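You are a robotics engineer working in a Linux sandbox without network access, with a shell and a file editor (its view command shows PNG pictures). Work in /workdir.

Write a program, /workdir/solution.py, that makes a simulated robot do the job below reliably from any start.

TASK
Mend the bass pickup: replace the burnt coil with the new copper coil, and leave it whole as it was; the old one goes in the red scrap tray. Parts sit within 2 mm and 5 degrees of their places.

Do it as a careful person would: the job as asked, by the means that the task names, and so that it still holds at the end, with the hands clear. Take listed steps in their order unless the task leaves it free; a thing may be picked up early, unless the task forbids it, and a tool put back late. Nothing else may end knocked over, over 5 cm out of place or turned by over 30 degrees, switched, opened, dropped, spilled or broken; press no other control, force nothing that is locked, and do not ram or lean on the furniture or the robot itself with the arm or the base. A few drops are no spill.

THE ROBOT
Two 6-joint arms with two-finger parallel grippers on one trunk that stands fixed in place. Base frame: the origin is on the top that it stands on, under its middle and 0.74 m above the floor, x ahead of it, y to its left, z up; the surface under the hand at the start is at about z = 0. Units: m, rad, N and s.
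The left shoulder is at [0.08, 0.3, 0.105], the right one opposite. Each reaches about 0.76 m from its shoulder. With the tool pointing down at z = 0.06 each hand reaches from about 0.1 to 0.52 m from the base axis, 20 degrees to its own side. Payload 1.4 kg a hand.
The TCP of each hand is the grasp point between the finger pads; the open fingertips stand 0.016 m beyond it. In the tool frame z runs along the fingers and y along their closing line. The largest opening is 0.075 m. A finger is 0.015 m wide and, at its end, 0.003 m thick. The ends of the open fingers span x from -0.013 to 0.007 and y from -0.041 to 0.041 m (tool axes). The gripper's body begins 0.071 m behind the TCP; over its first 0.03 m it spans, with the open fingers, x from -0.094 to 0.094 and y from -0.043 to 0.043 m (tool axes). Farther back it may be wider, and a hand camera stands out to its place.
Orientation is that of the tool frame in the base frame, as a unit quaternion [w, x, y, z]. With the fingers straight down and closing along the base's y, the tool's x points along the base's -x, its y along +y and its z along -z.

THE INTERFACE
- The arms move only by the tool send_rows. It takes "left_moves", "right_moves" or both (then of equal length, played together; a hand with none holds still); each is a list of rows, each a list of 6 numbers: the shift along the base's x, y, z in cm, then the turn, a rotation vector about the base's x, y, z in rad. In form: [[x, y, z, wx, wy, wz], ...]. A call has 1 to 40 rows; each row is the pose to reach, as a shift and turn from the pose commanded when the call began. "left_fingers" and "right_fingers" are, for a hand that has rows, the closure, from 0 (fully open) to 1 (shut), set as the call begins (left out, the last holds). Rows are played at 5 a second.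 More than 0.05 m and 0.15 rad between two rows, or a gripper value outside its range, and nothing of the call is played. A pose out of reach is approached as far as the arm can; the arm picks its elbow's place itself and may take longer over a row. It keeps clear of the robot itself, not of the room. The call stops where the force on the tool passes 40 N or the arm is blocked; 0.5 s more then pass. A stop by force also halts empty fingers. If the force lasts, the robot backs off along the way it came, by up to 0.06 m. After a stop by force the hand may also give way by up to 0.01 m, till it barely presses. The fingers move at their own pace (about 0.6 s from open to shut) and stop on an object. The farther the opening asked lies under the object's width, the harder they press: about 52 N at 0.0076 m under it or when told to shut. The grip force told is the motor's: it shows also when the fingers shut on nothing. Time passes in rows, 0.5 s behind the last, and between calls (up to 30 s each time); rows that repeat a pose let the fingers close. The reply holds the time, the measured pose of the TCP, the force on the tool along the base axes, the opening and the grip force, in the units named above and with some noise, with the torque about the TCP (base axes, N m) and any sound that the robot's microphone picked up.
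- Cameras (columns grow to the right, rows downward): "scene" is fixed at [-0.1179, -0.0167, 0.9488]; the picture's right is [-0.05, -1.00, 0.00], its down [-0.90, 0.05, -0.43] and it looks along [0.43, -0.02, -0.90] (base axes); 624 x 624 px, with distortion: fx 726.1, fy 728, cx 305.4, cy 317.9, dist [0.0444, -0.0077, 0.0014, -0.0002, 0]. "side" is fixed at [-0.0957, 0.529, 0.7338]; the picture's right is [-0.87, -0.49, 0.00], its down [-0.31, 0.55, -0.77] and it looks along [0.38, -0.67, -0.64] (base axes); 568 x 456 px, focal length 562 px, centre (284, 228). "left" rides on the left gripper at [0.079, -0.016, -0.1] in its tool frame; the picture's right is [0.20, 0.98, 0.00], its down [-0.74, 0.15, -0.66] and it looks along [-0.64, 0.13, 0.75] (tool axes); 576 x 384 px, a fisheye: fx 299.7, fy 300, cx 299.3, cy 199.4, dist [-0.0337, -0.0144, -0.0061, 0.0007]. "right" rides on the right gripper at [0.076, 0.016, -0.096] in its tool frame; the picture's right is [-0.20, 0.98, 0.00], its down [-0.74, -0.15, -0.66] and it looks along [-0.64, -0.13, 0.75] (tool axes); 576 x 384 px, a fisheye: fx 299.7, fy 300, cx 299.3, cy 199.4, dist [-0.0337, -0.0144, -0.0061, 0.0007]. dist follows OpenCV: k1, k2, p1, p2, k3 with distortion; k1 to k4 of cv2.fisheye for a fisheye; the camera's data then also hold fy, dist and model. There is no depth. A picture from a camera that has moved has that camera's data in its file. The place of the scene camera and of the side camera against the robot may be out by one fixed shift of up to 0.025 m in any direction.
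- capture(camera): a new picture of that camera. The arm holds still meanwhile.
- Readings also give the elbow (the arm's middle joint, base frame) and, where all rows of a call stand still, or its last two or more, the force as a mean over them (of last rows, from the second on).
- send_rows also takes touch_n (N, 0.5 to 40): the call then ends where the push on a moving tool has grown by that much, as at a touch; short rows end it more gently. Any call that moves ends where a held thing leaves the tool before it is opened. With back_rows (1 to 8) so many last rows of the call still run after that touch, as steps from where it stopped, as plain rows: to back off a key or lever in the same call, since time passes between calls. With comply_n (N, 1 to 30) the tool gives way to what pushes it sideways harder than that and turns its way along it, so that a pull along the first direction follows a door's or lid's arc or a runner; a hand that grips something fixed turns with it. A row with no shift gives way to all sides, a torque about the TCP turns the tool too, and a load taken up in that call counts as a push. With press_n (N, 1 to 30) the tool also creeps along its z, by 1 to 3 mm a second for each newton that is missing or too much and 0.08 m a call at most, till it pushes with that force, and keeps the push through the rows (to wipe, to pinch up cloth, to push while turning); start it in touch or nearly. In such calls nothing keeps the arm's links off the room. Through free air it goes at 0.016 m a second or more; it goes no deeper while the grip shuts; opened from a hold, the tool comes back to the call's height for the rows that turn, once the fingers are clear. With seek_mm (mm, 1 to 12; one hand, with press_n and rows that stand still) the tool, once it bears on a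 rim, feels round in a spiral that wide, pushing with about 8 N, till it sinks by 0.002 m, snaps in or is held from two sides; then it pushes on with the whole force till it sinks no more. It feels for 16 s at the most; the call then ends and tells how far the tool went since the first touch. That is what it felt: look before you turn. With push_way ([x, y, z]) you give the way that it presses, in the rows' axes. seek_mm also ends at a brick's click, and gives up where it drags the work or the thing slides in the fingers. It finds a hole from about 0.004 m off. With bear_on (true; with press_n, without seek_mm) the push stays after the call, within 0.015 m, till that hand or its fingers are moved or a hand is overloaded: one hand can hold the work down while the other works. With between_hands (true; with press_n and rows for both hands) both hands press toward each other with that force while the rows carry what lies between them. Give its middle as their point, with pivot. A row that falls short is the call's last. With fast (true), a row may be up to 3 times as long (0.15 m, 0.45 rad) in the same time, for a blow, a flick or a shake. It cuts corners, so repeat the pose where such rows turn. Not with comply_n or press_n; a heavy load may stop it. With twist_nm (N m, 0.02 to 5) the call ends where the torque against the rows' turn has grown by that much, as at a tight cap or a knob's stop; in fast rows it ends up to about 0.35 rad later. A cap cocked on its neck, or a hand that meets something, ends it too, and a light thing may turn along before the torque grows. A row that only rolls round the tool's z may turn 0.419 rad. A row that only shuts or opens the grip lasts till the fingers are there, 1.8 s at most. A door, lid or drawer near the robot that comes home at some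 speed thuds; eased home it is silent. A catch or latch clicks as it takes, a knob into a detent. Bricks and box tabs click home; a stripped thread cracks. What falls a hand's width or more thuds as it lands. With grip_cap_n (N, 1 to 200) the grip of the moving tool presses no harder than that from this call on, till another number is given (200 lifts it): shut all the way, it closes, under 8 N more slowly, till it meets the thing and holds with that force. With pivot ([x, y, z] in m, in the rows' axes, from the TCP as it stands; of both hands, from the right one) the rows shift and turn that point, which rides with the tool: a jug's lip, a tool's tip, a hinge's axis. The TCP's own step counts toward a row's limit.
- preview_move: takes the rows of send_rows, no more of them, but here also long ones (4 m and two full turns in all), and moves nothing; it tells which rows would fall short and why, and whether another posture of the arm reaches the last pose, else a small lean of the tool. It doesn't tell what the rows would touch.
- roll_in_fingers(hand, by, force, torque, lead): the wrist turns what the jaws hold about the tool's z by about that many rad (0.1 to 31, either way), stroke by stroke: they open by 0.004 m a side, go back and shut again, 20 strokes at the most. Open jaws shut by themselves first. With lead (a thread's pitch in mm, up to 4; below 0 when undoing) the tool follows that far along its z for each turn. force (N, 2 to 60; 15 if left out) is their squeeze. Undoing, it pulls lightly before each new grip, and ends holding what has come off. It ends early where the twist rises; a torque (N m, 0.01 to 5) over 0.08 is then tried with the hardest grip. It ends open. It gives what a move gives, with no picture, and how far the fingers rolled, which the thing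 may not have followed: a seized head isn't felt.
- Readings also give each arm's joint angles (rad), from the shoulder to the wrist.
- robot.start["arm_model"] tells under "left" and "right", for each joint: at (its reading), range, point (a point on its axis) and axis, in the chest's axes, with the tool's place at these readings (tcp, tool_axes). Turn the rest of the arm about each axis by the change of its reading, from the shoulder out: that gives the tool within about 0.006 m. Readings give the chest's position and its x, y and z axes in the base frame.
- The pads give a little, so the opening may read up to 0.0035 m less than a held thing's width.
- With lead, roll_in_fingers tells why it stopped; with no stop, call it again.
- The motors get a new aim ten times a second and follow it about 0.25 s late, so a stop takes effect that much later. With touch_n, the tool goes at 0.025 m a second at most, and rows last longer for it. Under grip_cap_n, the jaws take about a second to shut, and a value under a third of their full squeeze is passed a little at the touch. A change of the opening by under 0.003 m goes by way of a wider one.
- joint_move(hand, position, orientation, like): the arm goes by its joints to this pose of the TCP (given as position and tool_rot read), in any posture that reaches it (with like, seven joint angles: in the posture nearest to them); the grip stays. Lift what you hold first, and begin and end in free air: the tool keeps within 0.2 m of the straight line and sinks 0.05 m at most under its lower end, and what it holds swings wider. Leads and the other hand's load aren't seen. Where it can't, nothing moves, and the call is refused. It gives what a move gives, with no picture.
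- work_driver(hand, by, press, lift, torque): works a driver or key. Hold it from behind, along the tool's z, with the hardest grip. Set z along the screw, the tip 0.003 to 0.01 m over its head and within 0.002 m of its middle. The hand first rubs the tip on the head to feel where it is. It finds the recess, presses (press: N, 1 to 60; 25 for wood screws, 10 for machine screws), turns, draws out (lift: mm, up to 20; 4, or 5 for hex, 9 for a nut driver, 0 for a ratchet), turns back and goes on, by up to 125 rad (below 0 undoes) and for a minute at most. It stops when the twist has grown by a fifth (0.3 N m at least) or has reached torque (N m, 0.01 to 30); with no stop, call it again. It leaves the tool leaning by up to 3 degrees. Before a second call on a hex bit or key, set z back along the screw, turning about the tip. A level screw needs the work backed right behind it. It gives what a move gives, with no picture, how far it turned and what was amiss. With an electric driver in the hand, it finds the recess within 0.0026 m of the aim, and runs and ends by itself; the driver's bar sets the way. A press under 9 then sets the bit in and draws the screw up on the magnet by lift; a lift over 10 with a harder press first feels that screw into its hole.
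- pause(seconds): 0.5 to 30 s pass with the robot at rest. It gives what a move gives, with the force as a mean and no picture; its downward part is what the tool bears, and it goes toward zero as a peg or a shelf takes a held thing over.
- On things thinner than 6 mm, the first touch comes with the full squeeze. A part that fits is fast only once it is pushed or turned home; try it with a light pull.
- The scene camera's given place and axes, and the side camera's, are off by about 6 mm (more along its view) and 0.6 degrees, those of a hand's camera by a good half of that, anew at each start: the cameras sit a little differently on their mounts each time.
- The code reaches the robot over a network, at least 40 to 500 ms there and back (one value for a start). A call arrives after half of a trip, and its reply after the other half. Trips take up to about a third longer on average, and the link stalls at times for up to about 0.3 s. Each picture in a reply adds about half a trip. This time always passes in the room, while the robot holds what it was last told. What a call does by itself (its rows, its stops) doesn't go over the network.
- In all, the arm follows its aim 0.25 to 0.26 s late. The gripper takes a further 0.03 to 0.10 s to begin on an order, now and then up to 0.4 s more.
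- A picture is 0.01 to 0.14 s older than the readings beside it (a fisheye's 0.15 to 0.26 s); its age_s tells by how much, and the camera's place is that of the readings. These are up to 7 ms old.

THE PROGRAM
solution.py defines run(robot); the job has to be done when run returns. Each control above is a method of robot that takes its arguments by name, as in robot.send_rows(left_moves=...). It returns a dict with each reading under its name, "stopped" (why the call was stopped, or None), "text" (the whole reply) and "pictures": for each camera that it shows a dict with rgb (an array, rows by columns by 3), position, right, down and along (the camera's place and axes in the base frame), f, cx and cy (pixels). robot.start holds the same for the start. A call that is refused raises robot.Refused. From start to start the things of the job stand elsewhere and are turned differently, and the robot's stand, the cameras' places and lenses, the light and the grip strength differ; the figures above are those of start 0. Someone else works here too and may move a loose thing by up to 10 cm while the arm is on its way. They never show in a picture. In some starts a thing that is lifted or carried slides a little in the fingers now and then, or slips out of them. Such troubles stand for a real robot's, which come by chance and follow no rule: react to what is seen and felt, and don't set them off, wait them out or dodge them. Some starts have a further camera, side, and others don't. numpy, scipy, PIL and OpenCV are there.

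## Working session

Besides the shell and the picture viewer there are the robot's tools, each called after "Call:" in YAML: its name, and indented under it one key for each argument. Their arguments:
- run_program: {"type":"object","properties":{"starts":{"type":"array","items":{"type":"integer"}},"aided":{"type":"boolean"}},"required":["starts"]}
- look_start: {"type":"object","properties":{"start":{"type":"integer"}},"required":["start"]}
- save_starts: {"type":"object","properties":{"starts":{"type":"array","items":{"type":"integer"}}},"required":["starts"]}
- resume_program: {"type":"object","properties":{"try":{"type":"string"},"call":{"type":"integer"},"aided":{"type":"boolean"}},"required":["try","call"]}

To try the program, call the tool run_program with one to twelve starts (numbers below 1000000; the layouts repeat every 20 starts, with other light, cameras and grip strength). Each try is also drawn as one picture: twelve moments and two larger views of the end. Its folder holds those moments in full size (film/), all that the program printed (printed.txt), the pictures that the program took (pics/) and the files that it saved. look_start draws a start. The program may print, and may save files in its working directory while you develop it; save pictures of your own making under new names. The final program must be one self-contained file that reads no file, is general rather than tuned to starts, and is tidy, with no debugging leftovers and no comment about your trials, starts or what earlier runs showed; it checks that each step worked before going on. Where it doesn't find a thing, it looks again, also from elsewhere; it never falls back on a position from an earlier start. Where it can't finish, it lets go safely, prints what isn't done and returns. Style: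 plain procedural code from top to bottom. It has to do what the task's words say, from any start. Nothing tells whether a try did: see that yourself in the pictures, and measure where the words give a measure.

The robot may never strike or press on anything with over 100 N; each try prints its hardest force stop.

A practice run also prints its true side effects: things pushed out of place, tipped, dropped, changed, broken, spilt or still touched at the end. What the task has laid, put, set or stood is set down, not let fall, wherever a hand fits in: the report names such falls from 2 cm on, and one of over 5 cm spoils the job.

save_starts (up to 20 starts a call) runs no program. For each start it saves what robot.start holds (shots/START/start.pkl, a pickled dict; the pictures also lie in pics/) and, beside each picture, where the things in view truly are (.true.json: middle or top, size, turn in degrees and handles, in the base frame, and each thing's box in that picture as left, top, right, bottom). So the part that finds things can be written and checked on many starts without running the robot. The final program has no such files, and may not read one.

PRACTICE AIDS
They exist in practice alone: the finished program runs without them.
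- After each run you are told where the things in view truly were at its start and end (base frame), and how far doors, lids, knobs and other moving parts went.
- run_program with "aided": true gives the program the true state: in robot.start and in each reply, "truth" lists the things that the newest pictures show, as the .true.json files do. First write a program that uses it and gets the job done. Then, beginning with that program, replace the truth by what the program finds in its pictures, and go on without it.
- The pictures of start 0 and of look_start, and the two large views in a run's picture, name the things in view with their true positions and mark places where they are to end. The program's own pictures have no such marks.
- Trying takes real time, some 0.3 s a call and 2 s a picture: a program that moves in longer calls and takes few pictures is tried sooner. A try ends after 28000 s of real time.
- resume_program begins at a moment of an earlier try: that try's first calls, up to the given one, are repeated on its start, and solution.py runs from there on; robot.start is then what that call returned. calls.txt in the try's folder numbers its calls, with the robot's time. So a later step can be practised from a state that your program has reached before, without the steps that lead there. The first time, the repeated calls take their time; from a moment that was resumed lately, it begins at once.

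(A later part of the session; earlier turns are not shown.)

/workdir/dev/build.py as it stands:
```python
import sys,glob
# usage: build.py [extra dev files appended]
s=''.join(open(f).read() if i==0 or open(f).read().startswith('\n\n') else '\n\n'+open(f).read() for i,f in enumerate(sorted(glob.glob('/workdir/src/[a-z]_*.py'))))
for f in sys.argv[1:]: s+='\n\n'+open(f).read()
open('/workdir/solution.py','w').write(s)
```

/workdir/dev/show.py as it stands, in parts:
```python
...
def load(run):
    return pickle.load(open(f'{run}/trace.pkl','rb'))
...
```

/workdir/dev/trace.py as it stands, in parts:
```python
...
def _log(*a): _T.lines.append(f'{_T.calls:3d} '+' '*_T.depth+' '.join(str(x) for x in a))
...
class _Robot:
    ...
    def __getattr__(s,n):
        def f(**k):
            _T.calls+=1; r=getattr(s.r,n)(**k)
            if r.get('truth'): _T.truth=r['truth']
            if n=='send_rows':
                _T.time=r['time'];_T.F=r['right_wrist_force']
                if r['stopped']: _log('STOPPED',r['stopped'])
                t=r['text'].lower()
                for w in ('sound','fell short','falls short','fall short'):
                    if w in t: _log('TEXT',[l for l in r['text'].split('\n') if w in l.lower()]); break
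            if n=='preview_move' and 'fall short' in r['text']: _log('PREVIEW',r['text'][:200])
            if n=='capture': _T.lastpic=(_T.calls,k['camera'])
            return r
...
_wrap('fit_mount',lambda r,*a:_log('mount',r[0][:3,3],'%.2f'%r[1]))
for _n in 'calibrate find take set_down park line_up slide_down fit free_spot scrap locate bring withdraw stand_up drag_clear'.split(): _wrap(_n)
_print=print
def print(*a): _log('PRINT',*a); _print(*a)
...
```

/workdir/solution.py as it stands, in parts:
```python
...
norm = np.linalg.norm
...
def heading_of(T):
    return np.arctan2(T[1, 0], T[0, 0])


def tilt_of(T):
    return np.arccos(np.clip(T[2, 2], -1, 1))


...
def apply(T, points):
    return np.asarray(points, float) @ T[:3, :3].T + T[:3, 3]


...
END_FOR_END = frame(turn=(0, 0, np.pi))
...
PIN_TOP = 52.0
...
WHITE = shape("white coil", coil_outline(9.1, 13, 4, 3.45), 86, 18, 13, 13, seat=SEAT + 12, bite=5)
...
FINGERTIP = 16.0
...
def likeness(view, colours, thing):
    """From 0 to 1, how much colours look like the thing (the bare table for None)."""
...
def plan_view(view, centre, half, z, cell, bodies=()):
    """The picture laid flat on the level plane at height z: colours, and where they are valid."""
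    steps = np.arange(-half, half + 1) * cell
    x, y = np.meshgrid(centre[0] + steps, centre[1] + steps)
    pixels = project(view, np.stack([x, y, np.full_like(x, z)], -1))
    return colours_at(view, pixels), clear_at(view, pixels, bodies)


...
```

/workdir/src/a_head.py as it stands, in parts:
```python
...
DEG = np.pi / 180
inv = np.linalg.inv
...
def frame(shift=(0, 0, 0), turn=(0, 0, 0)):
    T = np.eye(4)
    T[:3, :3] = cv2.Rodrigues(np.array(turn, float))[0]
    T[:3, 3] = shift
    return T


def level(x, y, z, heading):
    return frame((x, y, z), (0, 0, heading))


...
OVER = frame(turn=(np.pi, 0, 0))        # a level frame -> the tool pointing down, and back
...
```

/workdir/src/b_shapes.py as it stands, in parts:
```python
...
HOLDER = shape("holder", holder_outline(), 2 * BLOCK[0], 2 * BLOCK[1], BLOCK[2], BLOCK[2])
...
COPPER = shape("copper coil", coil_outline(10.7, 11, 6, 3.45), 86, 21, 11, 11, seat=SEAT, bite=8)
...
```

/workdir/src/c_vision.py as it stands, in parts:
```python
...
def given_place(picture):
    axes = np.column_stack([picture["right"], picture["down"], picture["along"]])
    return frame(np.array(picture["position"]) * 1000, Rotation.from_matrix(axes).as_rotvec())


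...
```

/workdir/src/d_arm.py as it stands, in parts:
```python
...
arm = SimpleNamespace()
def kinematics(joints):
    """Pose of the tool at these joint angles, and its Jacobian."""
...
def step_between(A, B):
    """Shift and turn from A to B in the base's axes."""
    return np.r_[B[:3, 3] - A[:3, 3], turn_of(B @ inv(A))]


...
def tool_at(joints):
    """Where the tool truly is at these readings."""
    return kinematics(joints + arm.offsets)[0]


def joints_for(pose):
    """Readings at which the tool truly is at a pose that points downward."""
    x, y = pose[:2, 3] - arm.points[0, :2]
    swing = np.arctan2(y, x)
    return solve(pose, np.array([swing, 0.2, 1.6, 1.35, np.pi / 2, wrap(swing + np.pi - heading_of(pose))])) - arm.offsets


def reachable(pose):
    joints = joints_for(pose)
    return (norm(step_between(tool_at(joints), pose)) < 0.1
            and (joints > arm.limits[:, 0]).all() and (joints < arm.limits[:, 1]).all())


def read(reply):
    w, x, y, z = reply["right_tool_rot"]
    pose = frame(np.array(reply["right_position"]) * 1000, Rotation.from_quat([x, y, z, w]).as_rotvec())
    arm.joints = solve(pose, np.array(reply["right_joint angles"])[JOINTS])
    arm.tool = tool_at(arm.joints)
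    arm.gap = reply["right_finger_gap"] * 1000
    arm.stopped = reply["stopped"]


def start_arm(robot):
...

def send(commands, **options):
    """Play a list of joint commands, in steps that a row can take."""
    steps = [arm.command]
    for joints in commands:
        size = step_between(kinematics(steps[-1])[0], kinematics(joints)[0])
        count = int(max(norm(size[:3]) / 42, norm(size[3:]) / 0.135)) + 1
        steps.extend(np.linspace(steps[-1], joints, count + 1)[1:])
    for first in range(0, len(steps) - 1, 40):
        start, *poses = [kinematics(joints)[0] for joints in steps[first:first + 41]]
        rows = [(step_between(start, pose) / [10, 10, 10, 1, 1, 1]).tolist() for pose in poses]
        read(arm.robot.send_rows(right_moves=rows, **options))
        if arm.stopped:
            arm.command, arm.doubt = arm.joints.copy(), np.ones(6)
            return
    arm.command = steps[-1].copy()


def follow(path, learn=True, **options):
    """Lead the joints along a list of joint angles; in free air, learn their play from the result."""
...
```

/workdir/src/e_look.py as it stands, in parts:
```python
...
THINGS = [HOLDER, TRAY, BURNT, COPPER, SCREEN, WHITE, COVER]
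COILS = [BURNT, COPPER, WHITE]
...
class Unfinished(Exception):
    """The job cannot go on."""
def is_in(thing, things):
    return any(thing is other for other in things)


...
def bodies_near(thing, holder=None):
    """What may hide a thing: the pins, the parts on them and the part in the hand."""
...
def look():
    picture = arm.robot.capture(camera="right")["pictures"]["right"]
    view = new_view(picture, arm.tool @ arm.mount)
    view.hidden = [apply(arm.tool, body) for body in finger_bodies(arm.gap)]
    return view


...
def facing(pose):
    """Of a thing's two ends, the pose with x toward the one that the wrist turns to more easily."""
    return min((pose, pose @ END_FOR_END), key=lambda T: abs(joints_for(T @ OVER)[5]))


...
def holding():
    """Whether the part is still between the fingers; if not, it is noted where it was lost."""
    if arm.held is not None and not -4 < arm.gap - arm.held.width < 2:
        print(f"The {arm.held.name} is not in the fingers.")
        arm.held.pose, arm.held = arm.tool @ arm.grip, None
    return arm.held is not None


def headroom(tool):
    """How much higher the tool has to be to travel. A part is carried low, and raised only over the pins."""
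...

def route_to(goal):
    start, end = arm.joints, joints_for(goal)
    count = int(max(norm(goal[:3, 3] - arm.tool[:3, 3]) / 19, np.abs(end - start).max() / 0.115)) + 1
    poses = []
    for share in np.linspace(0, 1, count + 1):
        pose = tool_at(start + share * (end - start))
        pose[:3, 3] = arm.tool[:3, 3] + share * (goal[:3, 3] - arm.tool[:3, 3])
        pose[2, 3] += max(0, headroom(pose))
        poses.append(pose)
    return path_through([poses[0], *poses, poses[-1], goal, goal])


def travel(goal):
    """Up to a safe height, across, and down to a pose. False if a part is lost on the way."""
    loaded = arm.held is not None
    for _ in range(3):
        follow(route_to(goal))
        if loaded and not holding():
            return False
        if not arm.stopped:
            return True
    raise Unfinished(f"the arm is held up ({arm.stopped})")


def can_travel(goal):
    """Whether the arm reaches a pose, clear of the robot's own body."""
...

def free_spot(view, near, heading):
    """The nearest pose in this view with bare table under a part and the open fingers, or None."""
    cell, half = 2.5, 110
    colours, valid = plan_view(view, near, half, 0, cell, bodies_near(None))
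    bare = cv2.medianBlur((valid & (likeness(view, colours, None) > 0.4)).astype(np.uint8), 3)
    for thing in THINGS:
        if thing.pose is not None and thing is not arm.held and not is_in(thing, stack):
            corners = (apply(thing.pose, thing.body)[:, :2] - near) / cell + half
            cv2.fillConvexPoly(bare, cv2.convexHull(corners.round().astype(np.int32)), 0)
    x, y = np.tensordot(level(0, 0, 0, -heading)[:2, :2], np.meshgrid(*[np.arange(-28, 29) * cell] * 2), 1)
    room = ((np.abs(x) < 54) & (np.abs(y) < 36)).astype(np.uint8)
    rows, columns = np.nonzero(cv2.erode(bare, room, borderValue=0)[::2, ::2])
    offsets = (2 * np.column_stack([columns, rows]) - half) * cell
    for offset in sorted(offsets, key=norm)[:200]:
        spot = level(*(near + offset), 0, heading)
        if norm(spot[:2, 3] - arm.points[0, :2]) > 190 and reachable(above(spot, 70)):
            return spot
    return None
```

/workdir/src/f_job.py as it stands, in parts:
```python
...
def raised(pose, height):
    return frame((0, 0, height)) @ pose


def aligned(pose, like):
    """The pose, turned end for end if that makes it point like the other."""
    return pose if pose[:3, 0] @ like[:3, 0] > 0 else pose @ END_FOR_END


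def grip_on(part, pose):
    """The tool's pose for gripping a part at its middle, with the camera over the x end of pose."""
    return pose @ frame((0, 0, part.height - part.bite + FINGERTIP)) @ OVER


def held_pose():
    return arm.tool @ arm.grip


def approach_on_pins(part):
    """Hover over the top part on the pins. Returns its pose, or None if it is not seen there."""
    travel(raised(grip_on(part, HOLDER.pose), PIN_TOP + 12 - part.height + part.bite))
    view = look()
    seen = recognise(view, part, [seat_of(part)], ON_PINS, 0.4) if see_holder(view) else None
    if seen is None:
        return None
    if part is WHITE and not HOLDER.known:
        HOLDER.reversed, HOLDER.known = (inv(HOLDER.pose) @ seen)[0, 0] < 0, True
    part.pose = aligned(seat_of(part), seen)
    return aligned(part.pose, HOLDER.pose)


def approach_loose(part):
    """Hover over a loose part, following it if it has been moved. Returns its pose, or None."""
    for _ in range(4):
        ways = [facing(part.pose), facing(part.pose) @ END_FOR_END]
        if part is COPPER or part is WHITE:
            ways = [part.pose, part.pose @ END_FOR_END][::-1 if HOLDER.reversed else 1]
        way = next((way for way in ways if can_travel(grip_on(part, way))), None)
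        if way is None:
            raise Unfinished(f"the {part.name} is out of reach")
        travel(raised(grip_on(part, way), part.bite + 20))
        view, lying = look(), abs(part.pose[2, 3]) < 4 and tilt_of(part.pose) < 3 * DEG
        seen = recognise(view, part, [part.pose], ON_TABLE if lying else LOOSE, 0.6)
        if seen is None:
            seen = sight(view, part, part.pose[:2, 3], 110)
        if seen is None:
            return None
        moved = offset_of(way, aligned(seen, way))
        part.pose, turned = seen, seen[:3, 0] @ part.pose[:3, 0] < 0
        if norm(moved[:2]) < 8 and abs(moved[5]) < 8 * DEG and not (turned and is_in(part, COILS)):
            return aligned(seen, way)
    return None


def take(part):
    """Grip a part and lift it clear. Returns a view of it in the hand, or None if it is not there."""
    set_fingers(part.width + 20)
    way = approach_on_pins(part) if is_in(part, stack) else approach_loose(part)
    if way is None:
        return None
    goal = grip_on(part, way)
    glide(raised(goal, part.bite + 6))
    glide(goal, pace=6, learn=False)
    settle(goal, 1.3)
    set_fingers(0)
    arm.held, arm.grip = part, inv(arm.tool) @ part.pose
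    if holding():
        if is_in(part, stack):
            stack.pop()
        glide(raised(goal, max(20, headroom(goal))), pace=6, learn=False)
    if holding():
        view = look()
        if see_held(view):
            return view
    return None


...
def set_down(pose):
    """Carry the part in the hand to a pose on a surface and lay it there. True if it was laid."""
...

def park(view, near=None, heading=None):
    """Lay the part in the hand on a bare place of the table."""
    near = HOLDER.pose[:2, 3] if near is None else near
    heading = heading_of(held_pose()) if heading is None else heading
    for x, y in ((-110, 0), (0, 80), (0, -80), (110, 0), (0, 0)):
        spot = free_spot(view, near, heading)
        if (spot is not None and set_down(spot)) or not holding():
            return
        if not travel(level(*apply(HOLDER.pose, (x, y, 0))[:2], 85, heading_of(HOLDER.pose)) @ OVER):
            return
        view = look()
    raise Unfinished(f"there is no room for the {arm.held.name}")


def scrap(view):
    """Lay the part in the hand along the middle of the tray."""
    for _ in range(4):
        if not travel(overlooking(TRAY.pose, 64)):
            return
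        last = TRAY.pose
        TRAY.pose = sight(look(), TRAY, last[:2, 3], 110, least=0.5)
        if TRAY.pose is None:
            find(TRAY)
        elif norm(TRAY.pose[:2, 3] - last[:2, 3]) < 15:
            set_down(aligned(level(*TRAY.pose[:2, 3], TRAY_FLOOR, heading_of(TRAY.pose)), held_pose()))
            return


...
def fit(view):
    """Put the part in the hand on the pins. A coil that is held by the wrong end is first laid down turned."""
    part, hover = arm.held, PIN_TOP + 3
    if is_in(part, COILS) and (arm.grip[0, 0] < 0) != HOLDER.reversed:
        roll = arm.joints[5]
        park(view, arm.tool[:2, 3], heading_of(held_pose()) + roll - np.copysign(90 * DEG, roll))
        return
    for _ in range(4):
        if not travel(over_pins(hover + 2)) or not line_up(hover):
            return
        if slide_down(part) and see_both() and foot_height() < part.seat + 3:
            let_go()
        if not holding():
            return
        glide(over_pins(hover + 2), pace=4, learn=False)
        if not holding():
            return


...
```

```bash
cd /workdir
cat > dev/e7.py <<'EOF'
def run(robot):
    start_arm(robot)
    arm.mount, arm.held = inv(arm.tool) @ given_place(robot.start["pictures"]["right"]), None
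    HOLDER.pose=level(269,-115,0,-90*DEG)
    travel(level(200,-150,100,-80*DEG)@OVER)
    pose=level(66,-143,0,-72*DEG)
    def prev(goal):
        path, start = route_to(goal), kinematics(arm.command)[0]
        rows = [(step_between(start, kinematics(joints)[0]) / [10, 10, 10, 1, 1, 1]).tolist() for joints in path[::-3][::-1]]
        return robot.preview_move(right_moves=rows)
    r=prev(grip_on(COPPER,pose)); print(r.keys()); print(r['text'])
    for x in (0,10,20,30):
        print(x,[ (lean, int(reachable(g:=grip_on(COPPER,pose)@frame((x,0,0),(0,lean*DEG,0)))), int('fall short' not in prev(g)['text'])) for lean in (-30,-20,-10,0,10,20)])
    # map of square reach
    for h in (-90,-45,180,-135):
        print('heading',h)
        for y in (40,0,-40,-80,-120,-160,-200):
            print(y,''.join('.' if not reachable(g:=grip_on(COPPER,level(x,y,0,h*DEG))) else ('#' if 'fall short' in prev(g)['text'] else 'o') for x in (60,85,110,135,160)))
    goal=raised(grip_on(COPPER,pose),40)
    path=route_to(goal); start = kinematics(arm.command)[0]
    rows = [(step_between(start, kinematics(joints)[0]) / [10, 10, 10, 1, 1, 1]).tolist() for joints in path]
    r=robot.send_rows(right_moves=rows); print({k:v for k,v in r.items() if k not in('pictures','text')}); print(r['text']); print(goal[:3,3])
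    r=robot.send_rows(right_moves=[[0]*6]*3); print(r['text'][:300])
EOF
python3 dev/build.py dev/e7.py
```

```text
(no output)
```

Call:
run_program:
  starts: [4]

```text
start 4: the program ran to its end; ended at 52 s after 168 calls; force stops 0; side effects: none; picture: runs/011_start4/film.png
truly, at the start (base frame, m): copper coil middle [0.066, -0.143, 0.006], turned -72.0 degrees; blue pickup cover middle [0.269, -0.115, 0.039], turned -90.0 degrees; scrap top [0.284, -0.275, 0.004], turned 0.0 degrees; valve shield middle [0.379, 0.275, 0.03], turned -90.0 degrees; valve shield middle [0.439, 0.275, 0.03], turned -90.0 degrees; valve shield middle [0.379, 0.219, 0.03], turned -90.0 degrees; green pilot jewel middle [0.319, 0.275, 0.009], turned -90.0 degrees; valve shield middle [0.379, 0.163, 0.03], turned -90.0 degrees; red scrap tray middle [0.284, -0.275, 0.013], turned 0.0 degrees; pointer knob middle [0.259, 0.275, 0.008], turned -100.0 degrees; red fuse cap middle [0.319, 0.163, 0.01], turned -90.0 degrees; pointer knob middle [0.259, 0.219, 0.008], turned -145.0 degrees; red patch plug middle [0.31, -0.422, 0.007], turned -90.0 degrees; pointer knob middle [0.259, 0.163, 0.008], turned -60.0 degrees; red patch plug middle [0.31, -0.464, 0.007], turned -90.0 degrees; pointer knob middle [0.199, 0.275, 0.008], turned -70.0 degrees
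truly, at the end (base frame, m): copper coil middle [0.066, -0.143, 0.006], turned -72.0 degrees; blue pickup cover middle [0.269, -0.115, 0.039], turned -90.0 degrees; scrap top [0.284, -0.275, 0.004], turned 0.0 degrees; valve shield middle [0.379, 0.275, 0.03], turned -90.0 degrees; valve shield middle [0.439, 0.275, 0.03], turned -90.0 degrees; valve shield middle [0.379, 0.219, 0.03], turned -90.0 degrees; green pilot jewel middle [0.319, 0.275, 0.009], turned -90.0 degrees; valve shield middle [0.379, 0.163, 0.03], turned -90.0 degrees; pointer knob middle [0.259, 0.275, 0.008], turned -100.0 degrees; red fuse cap middle [0.319, 0.163, 0.01], turned -90.0 degrees; pointer knob middle [0.259, 0.219, 0.008], turned -145.0 degrees; pointer knob middle [0.259, 0.163, 0.008], turned -60.0 degrees; pointer knob middle [0.199, 0.275, 0.008], turned -70.0 degrees; amplifier chassis middle [0.284, 0.5, 0.063], turned -90.0 degrees; pointer knob middle [0.199, 0.219, 0.008], turned -125.0 degrees; pointer knob middle [0.199, 0.163, 0.008], turned -40.0 degrees
 1, 0)]
20 [(-30, 1, 0), (-20, 1, 0), (-10, 1, 0), (0, 1, 0), (10, 1, 0), (20, 1, 0)]
30 [(-30, 1, 0), (-20, 1, 0), (-10, 1, 0), (0, 1, 0), (10, 1, 0), (20, 1, 0)]
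heading -90
40 ##ooo
0 ##ooo
-40 ##ooo
-80 ##ooo
-120 #oooo
-160 ###oo
-200 ####o
heading -45
40 ##ooo
0 ###oo
-40 ####o
-80 ##ooo
-120 #oooo
-160 ###oo
-200 #####
heading 180
40 #oooo
0 ##ooo
-40 ##ooo
-80 ooooo
-120 ooooo
-160 ##ooo
-200 ###oo
heading -135
40 ##ooo
0 #oooo
-40 ##ooo
-80 #oooo
-120 ooooo
-160 #oooo
-200 #o###
{'stopped': None, 'time': 50.7, 'left_position': [0.398, 0.2935, 0.1252], 'left_tool_rot': [-0.005, -0.003, 1.0, -0.008], 'left_wrist_force': [0.9, 0.1, 0.5], 'left_wrist_torque': [0.0, 0.04, -0.02], 'left_finger_gap': 0.0749, 'left_grasp_force': 0.1, 'left_joint angles': [0.01, 0.443, 0.0, 1.283, 1.428, 1.555, 0.014], 'left_elbow': [0.193, 0.2992, 0.3439], 'right_position': [0.0665, -0.1411, 0.0633], 'right_tool_rot': [-0.001, 0.81, -0.586, -0.003], 'right_wrist_force': [2.2, 0.3, 0.6], 'right_wrist_torque': [-0.07, 0.01, 0.03], 'right_finger_gap': 0.0749, 'right_grasp_force': 0.1, 'right_joint angles': [1.606, -0.253, 0.0, 2.292, 1.1, 1.567, -0.284], 'right_elbow': [0.062, -0.346, 0.3611], "right joints allow a turn about the tool's z of": [2.094, -1.222], 'chest position': [-0.0001, -0.0002, 0.1051], 'chest axes': [[1.0, 0.0, 0.0], [0.0, 1.0, 0.0], [0.0, 0.0, 1.0]]}
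time: 50.7
left_position: [0.398, 0.2935, 0.1252]
left_tool_rot: [-0.005, -0.003, 1.0, -0.008]
left_wrist_force: [0.9, 0.1, 0.5]
left_wrist_torque: [0.0, 0.04, -0.02]
left_finger_gap: 0.0749
left_grasp_force: 0.1
left_joint angles: [0.01, 0.443, 0.0, 1.283, 1.428, 1.555, 0.014]
left_elbow: [0.193, 0.2992, 0.3439]
right_position: [0.0665, -0.1411, 0.0633]
right_tool_rot: [-0.001, 0.81, -0.586, -0.003]
right_wrist_force: [2.2, 0.3, 0.6]
right_wrist_torque: [-0.07, 0.01, 0.03]
right_finger_gap: 0.0749
right_grasp_force: 0.1
right_joint angles: [1.606, -0.253, 0.0, 2.292, 1.1, 1.567, -0.284]
right_elbow: [0.062, -0.346, 0.3611]
right joints allow a turn about the tool's z of: [2.094, -1.222]
chest position: [-0.0001, -0.0002, 0.1051]
chest axes: [[1.0, 0.0, 0.0], [0.0, 1.0, 0.0], [0.0, 0.0, 1.0]]
[  66. -143.   59.]
time: 52.0
left_position: [0.398, 0.2935, 0.1252]
left_tool_rot: [-0.005, -0.003, 1.0, -0.008]
left_wrist_force: [-0.6, -0.9, 0.0]
left_mean force: [0.15, 0.04, 0.01]
left_wrist_torque: [-0.02, 0.0, -0.02]
left_finger_gap: 0.0749
left_grasp_force: 0.0
left_joint angles: [0.01, 0.443, 0.0, 1.283, 1.4
```

```bash
cd /workdir && head -c 1800 runs/011_start4/printed.txt
```

```text
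dict_keys(['stopped', 'text', 'right hand would fall short', 'pictures'])
right hand would fall short: row 6 (row 6: the arm would meet the robot's body; short by 0.018 m and 0.0 rad; no clear posture reaches the last pose from here; it does with the tool turned by [-0.244, -0.087, 0.0] rad about the base axes)
0 [(-30, 1, 0), (-20, 1, 0), (-10, 1, 0), (0, 1, 0), (10, 1, 1), (20, 1, 0)]
10 [(-30, 1, 0), (-20, 1, 0), (-10, 1, 0), (0, 1, 0), (10, 1, 1), (20, 1, 0)]
20 [(-30, 1, 0), (-20, 1, 0), (-10, 1, 0), (0, 1, 0), (10, 1, 0), (20, 1, 0)]
30 [(-30, 1, 0), (-20, 1, 0), (-10, 1, 0), (0, 1, 0), (10, 1, 0), (20, 1, 0)]
heading -90
40 ##ooo
0 ##ooo
-40 ##ooo
-80 ##ooo
-120 #oooo
-160 ###oo
-200 ####o
heading -45
40 ##ooo
0 ###oo
-40 ####o
-80 ##ooo
-120 #oooo
-160 ###oo
-200 #####
heading 180
40 #oooo
0 ##ooo
-40 ##ooo
-80 ooooo
-120 ooooo
-160 ##ooo
-200 ###oo
heading -135
40 ##ooo
0 #oooo
-40 ##ooo
-80 #oooo
-120 ooooo
-160 #oooo
-200 #o###
{'stopped': None, 'time': 50.7, 'left_position': [0.398, 0.2935, 0.1252], 'left_tool_rot': [-0.005, -0.003, 1.0, -0.008], 'left_wrist_force': [0.9, 0.1, 0.5], 'left_wrist_torque': [0.0, 0.04, -0.02], 'left_finger_gap': 0.0749, 'left_grasp_force': 0.1, 'left_joint angles': [0.01, 0.443, 0.0, 1.283, 1.428, 1.555, 0.014], 'left_elbow': [0.193, 0.2992, 0.3439], 'right_position': [0.0665, -0.1411, 0.0633], 'right_tool_rot': [-0.001, 0.81, -0.586, -0.003], 'right_wrist_force': [2.2, 0.3, 0.6], 'right_wrist_torque': [-0.07, 0.01, 0.03], 'right_finger_gap': 0.0749, 'right_grasp_force': 0.1, 'right_joint angles': [1.606, -0.253, 0.0, 2.292, 1.1, 1.567, -0.284], 'right_elbow': [0.062, -0.346, 0.3611], "right joints allow a turn about the tool's z of": [2.094, -1.222], 'chest position': [-0.0001, -0.0002, 0.1051], 'chest axes': [[1.0, 0.0, 0.0], 
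```

View /workdir/runs/011_start4/film.png

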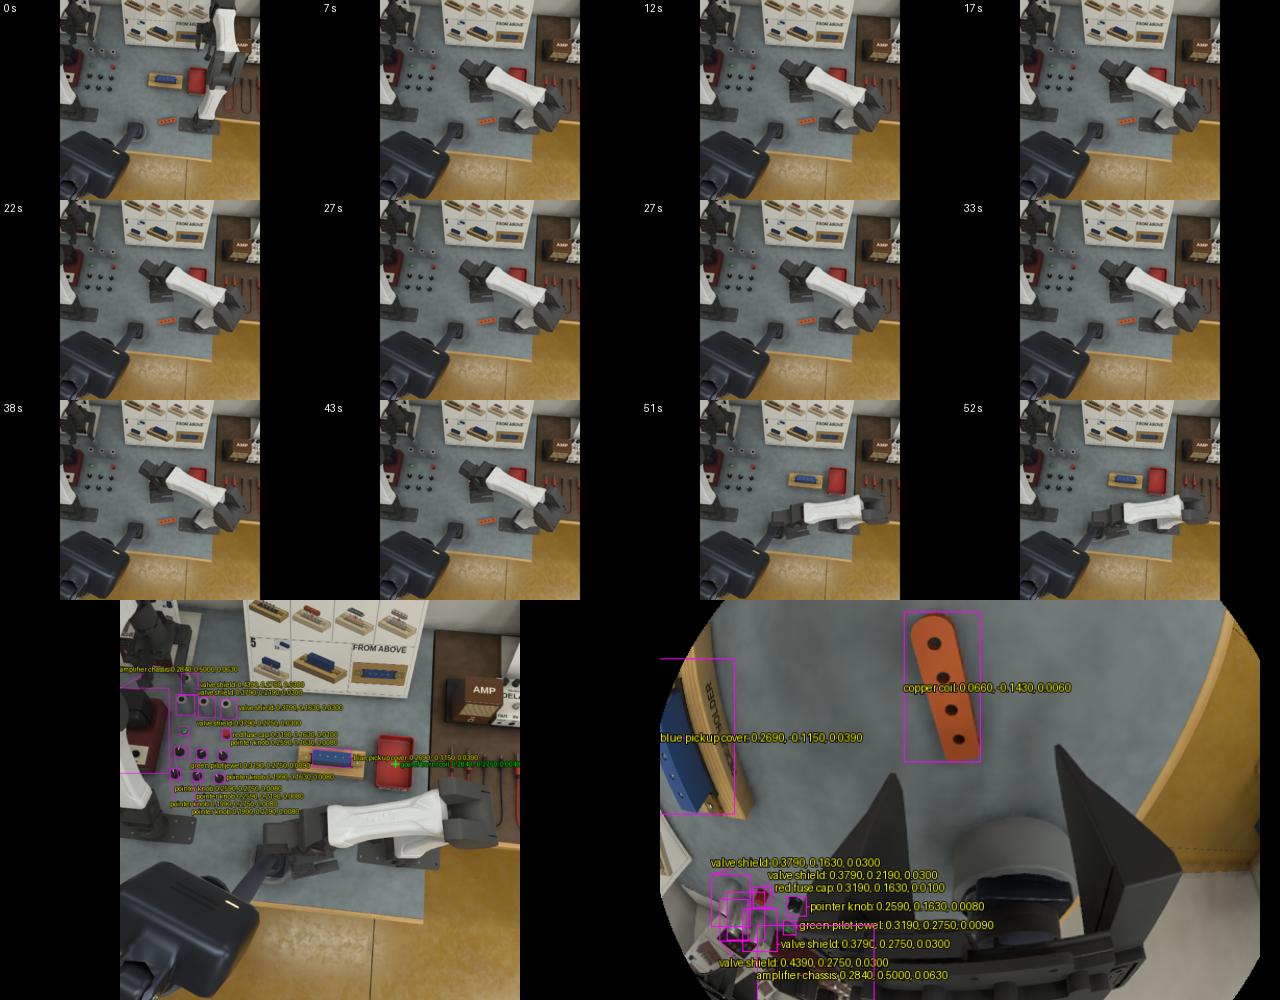

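```bash
cd /workdir && cat > dev/e7.py <<'EOF'
def run(robot):
    def show(r): print([l for l in r['text'].split('\n') if not l.startswith('left')][1:4], [(k,r[k]) for k in r if not k.startswith(('left_','right_','chest','text','pictures'))])
    r=robot.send_rows(right_moves=[[0,0,-k,0,0,0] for k in (1,2,3,4,4,3,2)]); show(r)
    r=robot.send_rows(right_moves=[[0]*6]*2); show(r)
    r=robot.send_rows(right_moves=[[0,0,k,0,0,0] for k in (1,2,3,4,4)]); show(r)
    r=robot.send_rows(right_moves=[[0,k,0,0,0,0] for k in (1,2,3,4,5,6,6)]); show(r)
    r=robot.send_rows(right_moves=[[0]*6]*2); show(r)
    r=robot.send_rows(right_moves=[[k*2,0,0,0,0,0] for k in (1,2,3,4,5,6,6)]); show(r)
    r=robot.send_rows(right_moves=[[0,0,0,0,0,-k*0.12] for k in range(1,10)]); show(r)
    try:
        r=robot.send_rows(right_moves=[[0,0,0,0,0,k*0.13] for k in range(1,28)]); show(r)
    except robot.Refused as e: print(e)
EOF
python3 dev/build.py dev/e7.py
```

```text
(no output)
```

Call:
resume_program:
  try: "011_start4"
  call: 168
  aided: true

```text
start 4: the program ran to its end; ended at 68 s after 8 calls; force stops 0; side effects: none; picture: runs/012_start4/film.png
truly, at the start (base frame, m): copper coil middle [0.066, -0.143, 0.006], turned -72.0 degrees; blue pickup cover middle [0.269, -0.115, 0.039], turned -90.0 degrees; scrap top [0.284, -0.275, 0.004], turned 0.0 degrees; valve shield middle [0.379, 0.275, 0.03], turned -90.0 degrees; valve shield middle [0.439, 0.275, 0.03], turned -90.0 degrees; valve shield middle [0.379, 0.219, 0.03], turned -90.0 degrees; green pilot jewel middle [0.319, 0.275, 0.009], turned -90.0 degrees; valve shield middle [0.379, 0.163, 0.03], turned -90.0 degrees; red scrap tray middle [0.284, -0.275, 0.013], turned 0.0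 degrees; pointer knob middle [0.259, 0.275, 0.008], turned -100.0 degrees; red fuse cap middle [0.319, 0.163, 0.01], turned -90.0 degrees; pointer knob middle [0.259, 0.219, 0.008], turned -145.0 degrees; red patch plug middle [0.31, -0.422, 0.007], turned -90.0 degrees; pointer knob middle [0.259, 0.163, 0.008], turned -60.0 degrees; red patch plug middle [0.31, -0.464, 0.007], turned -90.0 degrees; pointer knob middle [0.199, 0.275, 0.008], turned -70.0 degrees
truly, at the end (base frame, m): copper coil middle [0.066, -0.143, 0.006], turned -72.0 degrees; white taped coil middle [0.269, -0.115, 0.044], turned -90.0 degrees; blue pickup cover middle [0.269, -0.115, 0.039], turned -90.0 degrees; scrap top [0.284, -0.275, 0.004], turned 0.0 degrees; valve shield middle [0.379, 0.275, 0.03], turned -90.0 degrees; valve shield middle [0.439, 0.275, 0.03], turned -90.0 degrees; valve shield middle [0.379, 0.219, 0.03], turned -90.0 degrees; green pilot jewel middle [0.319, 0.275, 0.009], turned -90.0 degrees; valve shield middle [0.379, 0.163, 0.03], turned -90.0 degrees; pointer knob middle [0.259, 0.275, 0.008], turned -100.0 degrees; red fuse cap middle [0.319, 0.163, 0.01], turned -90.0 degrees; pointer knob middle [0.259, 0.219, 0.008], turned -145.0 degrees; pointer knob middle [0.259, 0.163, 0.008], turned -60.0 degrees; pointer knob middle [0.199, 0.275, 0.008], turned -70.0 degrees; amplifier chassis middle [0.284, 0.5, 0.063], turned -90.0 degrees; red scrap tray middle [0.284, -0.275, 0.013], turned 0.0 degrees
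opped', None), ('time', 68.3), ('right hand out of reach, approached as far as the arm can', 'row 20 (row 20: joint 6 at its end (1 is at the shoulder); short by 0.001 m and 0.157 rad)'), ("right joints allow a turn about the tool's z of", [4.363, 0.0]), ('truth', [{'name': 'copper coil', 'centre': [0.066, -0.143, 0.006], 'size': [0.086, 0.021, 0.011], 'yaw': -72.0, 'tilt': 0, 'foot_top_z': [0.0, 0.011]}, {'name': 'blue pickup cover', 'centre': [0.269, -0.115, 0.039], 'size': [0.093, 0.026, 0.027], 'yaw': -90.0, 'tilt': 0, 'foot_top_z': [0.025, 0.053]}, {'name': 'scrap', 'top': [0.284, -0.275, 0.004], 'size': [0.134, 0.084], 'yaw': 0.0}, {'name': 'valve shield', 'centre': [0.379, 0.275, 0.03], 'size': [0.027, 0.027, 0.06], 'yaw': -90.0, 'tilt': 0, 'foot_top_z': [0.0, 0.06]}, {'name': 'valve shield', 'centre': [0.439, 0.275, 0.03], 'size': [0.027, 0.027, 0.06], 'yaw': -90.0, 'tilt': 0, 'foot_top_z': [0.0, 0.06]}, {'name': 'valve shield', 'centre': [0.379, 0.219, 0.03], 'size': [0.027, 0.027, 0.06], 'yaw': -90.0, 'tilt': 0, 'foot_top_z': [0.0, 0.06]}, {'name': 'green pilot jewel', 'centre': [0.319, 0.275, 0.009], 'size': [0.019, 0.018, 0.017], 'yaw': -90.0, 'tilt': 0, 'foot_top_z': [0.0, 0.017]}, {'name': 'valve shield', 'centre': [0.379, 0.163, 0.03], 'size': [0.027, 0.027, 0.06], 'yaw': -90.0, 'tilt': 0, 'foot_top_z': [0.0, 0.06]}, {'name': 'pointer knob', 'centre': [0.259, 0.275, 0.008], 'size': [0.023, 0.022, 0.016], 'yaw': -100.0, 'tilt': 0, 'foot_top_z': [0.0, 0.016]}, {'name': 'red fuse cap', 'centre': [0.319, 0.163, 0.01], 'size': [0.019, 0.018, 0.02], 'yaw': -90.0, 'tilt': 0, 'foot_top_z': [0.0, 0.02]}, {'name': 'pointer knob', 'centre': [0.259, 0.219, 0.008], 'size': [0.023, 0.022, 0.016], 'yaw': -145.0, 'tilt': 0, 'foot_top_z': [0.0, 0.016]}, {'name': 'pointer knob',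 'centre': [0.259, 0.163, 0.008], 'size': [0.023, 0.022, 0.016], 'yaw': -60.0, 'tilt': 0, 'foot_top_z': [0.0, 0.016]}, {'name': 'pointer knob', 'centre': [0.199, 0.275, 0.008], 'size': [0.023, 0.022, 0.016], 'yaw': -70.0, 'tilt': 0, 'foot_top_z': [0.0, 0.016]}, {'name': 'amplifier chassis', 'centre': [0.284, 0.5, 0.063], 'size': [0.35, 0.18, 0.126], 'yaw': -90.0, 'tilt': 0, 'foot_top_z': [0.0, 0.126]}, {'name': 'red scrap tray', 'centre': [0.284, -0.275, 0.013], 'size': [0.14, 0.09, 0.026], 'yaw': 0.0, 'tilt': 0, 'foot_top_z': [0.0, 0.026]}, {'name': 'pointer knob', 'centre': [0.199, 0.219, 0.008], 'size': [0.023, 0.022, 0.016], 'yaw': -125.0, 'tilt': 0, 'foot_top_z': [0.0, 0.016]}])]
```

```bash
cd /workdir && sed -e "s/, ('truth'.*//" runs/012_start4/printed.txt | cut -c1-520
```

```text
['right_position: [0.0661, -0.1406, 0.0418]', 'right_tool_rot: [-0.001, 0.811, -0.586, -0.003]', 'right_wrist_force: [0.3, -0.5, 2.7]'] [('stopped', None), ('time', 53.3), ('right hand out of reach, approached as far as the arm can', "row 3 (row 3: the arm would meet the robot's body; short by 0.007 m and 0.0 rad)"), ("right joints allow a turn about the tool's z of", [0.0, -0.698])
['right_position: [0.0659, -0.1395, 0.0412]', 'right_tool_rot: [-0.004, 0.811, -0.586, -0.005]', 'right_wrist_force: [1.8, -0.8, 1.9]'] [('stopped', None), ('time', 54.4), ("right joints allow a turn about the tool's z of", [0.0, -0.698])
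['right_position: [0.0667, -0.1436, 0.0708]', 'right_tool_rot: [0.007, 0.811, -0.586, 0.004]', 'right_wrist_force: [1.0, 0.3, -2.1]'] [('stopped', None), ('time', 56.0), ("right joints allow a turn about the tool's z of", [2.618, -1.92])
['right_position: [0.0636, -0.1096, 0.0772]', 'right_tool_rot: [0.017, 0.811, -0.584, 0.011]', 'right_wrist_force: [-0.5, -6.8, 0.3]'] [('stopped', None), ('time', 57.9), ('right hand out of reach, approached as far as the arm can', "row 6 (row 6: the arm would meet the robot's body; short by 0.012 m and 0.0 rad)"), ("right joints allow a turn about the tool's z of", [0.0, -0.698])
['right_position: [0.0636, -0.1096, 0.0773]', 'right_tool_rot: [0.017, 0.811, -0.584, 0.011]', 'right_wrist_force: [-1.6, -6.7, 1.2]'] [('stopped', None), ('time', 59.0), ("right joints allow a turn about the tool's z of", [0.0, -0.698])
['right_position: [0.18, -0.1003, 0.0753]', 'right_tool_rot: [0.008, 0.805, -0.593, 0.001]', 'right_wrist_force: [-2.1, -3.6, -1.1]'] [('stopped', None), ('time', 61.1), ("right joints allow a turn about the tool's z of", [2.967, -1.222])
['right_position: [0.1828, -0.099, 0.0759]', 'right_tool_rot: [-0.008, -0.413, 0.911, -0.002]', 'right_wrist_force: [-1.5, -1.4, -1.1]'] [('stopped', None), ('time', 63.6), ("right joints allow a turn about the tool's z of", [1.92, -2.269])
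['right_position: [0.187, -0.0878, 0.0774]', 'right_tool_rot: [-0.007, 0.999, 0.04, 0.001]', 'right_wrist_force: [1.1, 3.5, 1.0]'] [('stopped', None), ('time', 68.3), ('right hand out of reach, approached as far as the arm can', 'row 20 (row 20: joint 6 at its end (1 is at the shoulder); short by 0.001 m and 0.157 rad)'), ("right joints allow a turn about the tool's z of", [4.363, 0.0])
```

```bash
cd /workdir && python3 - <<'EOF'
import re
def sub(path, old, new):
    s=open(path).read()
    assert s.count(old)==1, (path, old, s.count(old))
    open(path,'w').write(s.replace(old,new))
sub('src/d_arm.py','''    arm.stopped = reply["stopped"]
''','''    arm.stopped = reply["stopped"] or any("out of reach" in key for key in reply)
''')
sub('src/d_arm.py','''def send(commands, **options):
''','''def rows_for(start, path):
    """The rows that lead from one joint command through others, with turns that run on past half a circle."""
    start, rows, last = kinematics(start)[0], [], np.zeros(3)
    for joints in path:
        step = step_between(start, kinematics(joints)[0])
        turn = step[3:]
        last = turn * (1 - 2 * np.pi / norm(turn)) if norm(turn - last) > np.pi else turn
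        rows.append([*(step[:3] / 10).tolist(), *last.tolist()])
    return rows


def send(commands, **options):
''')
sub('src/d_arm.py','''        start, *poses = [kinematics(joints)[0] for joints in steps[first:first + 41]]
        rows = [(step_between(start, pose) / [10, 10, 10, 1, 1, 1]).tolist() for pose in poses]
        read(arm.robot.send_rows(right_moves=rows, **options))
''','''        read(arm.robot.send_rows(right_moves=rows_for(steps[first], steps[first + 1:first + 41]), **options))
''')
sub('src/e_look.py','''def route_to(goal):
    start, end''','''def route_to(goal, extra=0):
    start, end''')
sub('src/e_look.py','''        pose[2, 3] += max(0, headroom(pose))
''','''        pose[2, 3] += max(0, headroom(pose)) + extra
''')
sub('src/e_look.py','''    """Up to a safe height, across, and down to a pose. False if a part is lost on the way."""
    loaded = arm.held is not None
    for _ in range(3):
        follow(route_to(goal))
        if loaded and not holding():
            return False
        if not arm.stopped:
            return True
    raise Unfinished(f"the arm is held up ({arm.stopped})")
''','''    """Up to a safe height, across, and down to a pose. False if it is not reached, or a part is lost on the way."""
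    loaded = arm.held is not None
    for extra in (0, 30):
        follow(route_to(goal, extra))
        if loaded and not holding():
            return False
        if not arm.stopped:
            return True
    return False
''')
sub('src/e_look.py','''    path, start = route_to(goal), kinematics(arm.command)[0]
    rows = [(step_between(start, kinematics(joints)[0]) / [10, 10, 10, 1, 1, 1]).tolist() for joints in path[::-3][::-1]]
    return''','''    rows = rows_for(arm.command, route_to(goal)[::-3][::-1])
    return''')
s=open('src/e_look.py').read()
i=s.index('def free_spot')
s=s[:i]+'''def free_spots(view, near, heading):
    """Poses in this view with bare table under a part and the open fingers, the nearest first."""
    cell, half = 2.5, 110
    colours, valid = plan_view(view, near, half, 0, cell, bodies_near(None))
    bare = cv2.medianBlur((valid & (likeness(view, colours, None) > 0.4)).astype(np.uint8), 3)
    for thing in THINGS:
        if thing.pose is not None and thing is not arm.held and not is_in(thing, stack):
            corners = (apply(thing.pose, thing.body)[:, :2] - near) / cell + half
            cv2.fillConvexPoly(bare, cv2.convexHull(corners.round().astype(np.int32)), 0)
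    x, y = np.tensordot(level(0, 0, 0, -heading)[:2, :2], np.meshgrid(*[np.arange(-28, 29) * cell] * 2), 1)
    room = ((np.abs(x) < 54) & (np.abs(y) < 36)).astype(np.uint8)
    rows, columns = np.nonzero(cv2.erode(bare, room, borderValue=0)[::3, ::3])
    places = near + (3 * np.column_stack([columns, rows]) - half) * cell
    places = places[(norm(places, axis=1) > 150) & (norm(places - arm.points[0, :2], axis=1) > 190)]
    return [level(*place, 0, heading) for place in sorted(places, key=lambda place: norm(place - near))]
'''
open('src/e_look.py','w').write(s)

sub('src/f_job.py','''def grip_on(part, pose):
    """The tool's pose for gripping a part at its middle, with the camera over the x end of pose."""
    return pose @ frame((0, 0, part.height - part.bite + FINGERTIP)) @ OVER
''','''def grip_on(part, pose, lean=0):
    """The tool's pose for gripping a part, with the camera over the x end of pose; it may lean toward an end."""
    height = part.height - part.bite + FINGERTIP + 8 * abs(lean)
    return pose @ frame((-30 * lean, 0, height)) @ OVER @ frame(turn=(0, lean, 0))


def ways_to_grip(part, pose):
    """A part's pose and the same turned end for end, first the one in which it can go on the pins."""
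    if part is not COPPER and part is not WHITE:
        pose = facing(pose)
    elif HOLDER.reversed:
        pose = pose @ END_FOR_END
    return [pose, pose @ END_FOR_END]


def choose_grip(part):
    """The way and the lean in which the hand gets at a loose part clear of the robot's own body."""
    ways = ways_to_grip(part, part.pose)
    for way in ways:
        if can_travel(grip_on(part, way)):
            return way, 0
    for way in ways:
        leans = [lean for lean in np.arange(-24, 25, 4) * DEG if can_travel(grip_on(part, way, lean))]
        if leans:
            return way, np.median(sorted(leans, key=abs)[:3])
    raise Unfinished(f"the {part.name} is out of reach")
''')
sub('src/f_job.py','''    """Hover over the top part on the pins. Returns its pose, or None if it is not seen there."""''',
 '''    """Hover over the top part on the pins. Returns the tool's pose to grip it, or None if it is not seen there."""''')
sub('src/f_job.py','''    return aligned(part.pose, HOLDER.pose)
''','''    return grip_on(part, aligned(part.pose, HOLDER.pose))
''')
sub('src/f_job.py','''Returns its pose, or None."""
    for _ in range(4):
        ways = [facing(part.pose), facing(part.pose) @ END_FOR_END]
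        if part is COPPER or part is WHITE:
            ways = [part.pose, part.pose @ END_FOR_END][::-1 if HOLDER.reversed else 1]
        way = next((way for way in ways if can_travel(grip_on(part, way))), None)
        if way is None:
            raise Unfinished(f"the {part.name} is out of reach")
        travel(raised(grip_on(part, way), part.bite + 20))
''','''Returns the tool's pose to grip it, or None."""
    for _ in range(4):
        way, lean = choose_grip(part)
        travel(raised(grip_on(part, way, lean), part.bite + 20))
''')
sub('src/f_job.py','''            return aligned(seen, way)
    return None
''','''            return grip_on(part, aligned(seen, way), lean)
    return None
''')
sub('src/f_job.py','''    way = approach_on_pins(part) if is_in(part, stack) else approach_loose(part)
    if way is None:
        return None
    goal = grip_on(part, way)
''','''    goal = approach_on_pins(part) if is_in(part, stack) else approach_loose(part)
    if goal is None:
        return None
''')
s=open('src/f_job.py').read()
i=s.index('def park('); j=s.index('def scrap(')
s=s[:i]+'''def held_by_wrong_end():
    return (arm.held is COPPER or arm.held is WHITE) and (arm.grip[0, 0] < 0) != HOLDER.reversed


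def parking_spot(view):
    """A free place near the holder where the part can be laid, and then gripped as it goes on the pins."""
    part, near = arm.held, HOLDER.pose[:2, 3]
    turns = [0]
    if held_by_wrong_end():
        near, turns = (near + arm.tool[:2, 3]) / 2, sorted(arm.joints[5] + np.array([-90, 90]) * DEG, key=abs)
    for turn in turns:
        for spot in free_spots(view, near, heading_of(held_pose()) + turn)[:150]:
            grips = spot @ inv(arm.grip), grip_on(part, ways_to_grip(part, spot)[0])
            if all(reachable(raised(grip, 50), margin=0.1) for grip in grips):
                return spot
    return None


def park(view):
    """Lay the part in the hand on a bare place of the table."""
    for x, y in ((-110, 0), (0, -80), (0, 80), (110, 0), (-110, -80), (0, 0)):
        spot = parking_spot(view)
        if (spot is not None and set_down(spot)) or not holding():
            return
        travel(level(*apply(HOLDER.pose, (x, y, 0))[:2], 85, heading_of(HOLDER.pose)) @ OVER)
        if not holding():
            return
        view = look()
    raise Unfinished(f"there is no room for the {arm.held.name}")


'''+s[j:]
open('src/f_job.py','w').write(s)
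sub('src/f_job.py','''A coil that is held by the wrong end is first laid down turned."""
    part, hover = arm.held, PIN_TOP + 3
    if is_in(part, COILS) and (arm.grip[0, 0] < 0) != HOLDER.reversed:
        roll = arm.joints[5]
        park(view, arm.tool[:2, 3], heading_of(held_pose()) + roll - np.copysign(90 * DEG, roll))
        return
''','''One that is held askew or by the wrong end is laid down for a new grip."""
    part, hover = arm.held, PIN_TOP + 3
    if held_by_wrong_end() or tilt_of(arm.grip @ OVER) > 7 * DEG or abs(arm.grip[0, 3]) > 12:
        park(view)
        return
''')
sub('src/d_arm.py','''def reachable(pose):
    joints = joints_for(pose)
    return (norm(step_between(tool_at(joints), pose)) < 0.1
            and (joints > arm.limits[:, 0]).all() and (joints < arm.limits[:, 1]).all())
''','''def reachable(pose, margin=0):
    joints = joints_for(pose)
    return (norm(step_between(tool_at(joints), pose)) < 0.1
            and (joints > arm.limits[:, 0] + margin).all() and (joints < arm.limits[:, 1] - margin).all())
''')
sub('dev/trace.py',"for w in ('sound','fell short','falls short','fall short'):","for w in ('sound','out of reach'):")
sub('dev/trace.py',"fit free_spot scrap","fit parking_spot choose_grip scrap")
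sub('dev/trace.py',"_log('PREVIEW',r['text'][:200])","_log('PREVIEW',r['text'][28:130])")
EOF
python3 - <<'EOF'
import pickle,numpy as np
s=pickle.load(open('/workdir/shots/0/start.pkl','rb'))
print(np.array(s['arm_model']['right']['range']))
EOF
python3 dev/build.py dev/trace.py && python3 -c "import ast;ast.parse(open('/workdir/solution.py').read())"
```

```text
[[-2.58309  3.01942]
 [-1.53589  2.05949]
 [ 0.       0.     ]
 [ 0.03491  3.05433]
 [-1.53589  1.53589]
 [ 0.03491  3.10669]
 [-2.05949  2.05949]]
```

```bash
cd /workdir && cat > /tmp/t6.py <<'EOF'
import sys,pickle; sys.path.insert(0,'/workdir')
from solution import *
class R: start=pickle.load(open('/workdir/shots/0/start.pkl','rb'))
start_arm(R)
for p in [(190,-115),(270,30),(354,-142),(424,-117),(400,-215),(450,-215),(320,30),(400,30)]:
    print(p,[joints_for(level(*p,z,-90*DEG)@OVER).round(2) for z in (70,)], joints_for(level(*p,115,-90*DEG)@OVER)[3].round(2))
EOF
python3 /tmp/t6.py
```

```text
(190, -115) [array([ 1.06, -0.01,  2.05,  1.1 ,  1.57, -0.52])] 1.28
(270, 30) [array([ 1.06,  0.64,  1.2 ,  1.3 ,  1.57, -0.51])] 1.49
(354, -142) [array([ 0.6 ,  0.34,  1.64,  1.16,  1.57, -0.97])] 1.33
(424, -117) [array([ 0.56,  0.64,  1.2 ,  1.3 ,  1.57, -1.01])] 1.49
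(400, -215) [array([ 0.36,  0.37,  1.61,  1.17,  1.57, -1.21])] 1.34
(450, -215) [array([ 0.32,  0.56,  1.33,  1.26,  1.57, -1.25])] 1.44
(320, 30) [array([ 0.96,  0.77,  0.98,  1.39,  1.57, -0.61])] 1.61
(400, 30) [array([ 0.83,  1.08,  0.43,  1.63,  1.57, -0.74])] 1.73
```

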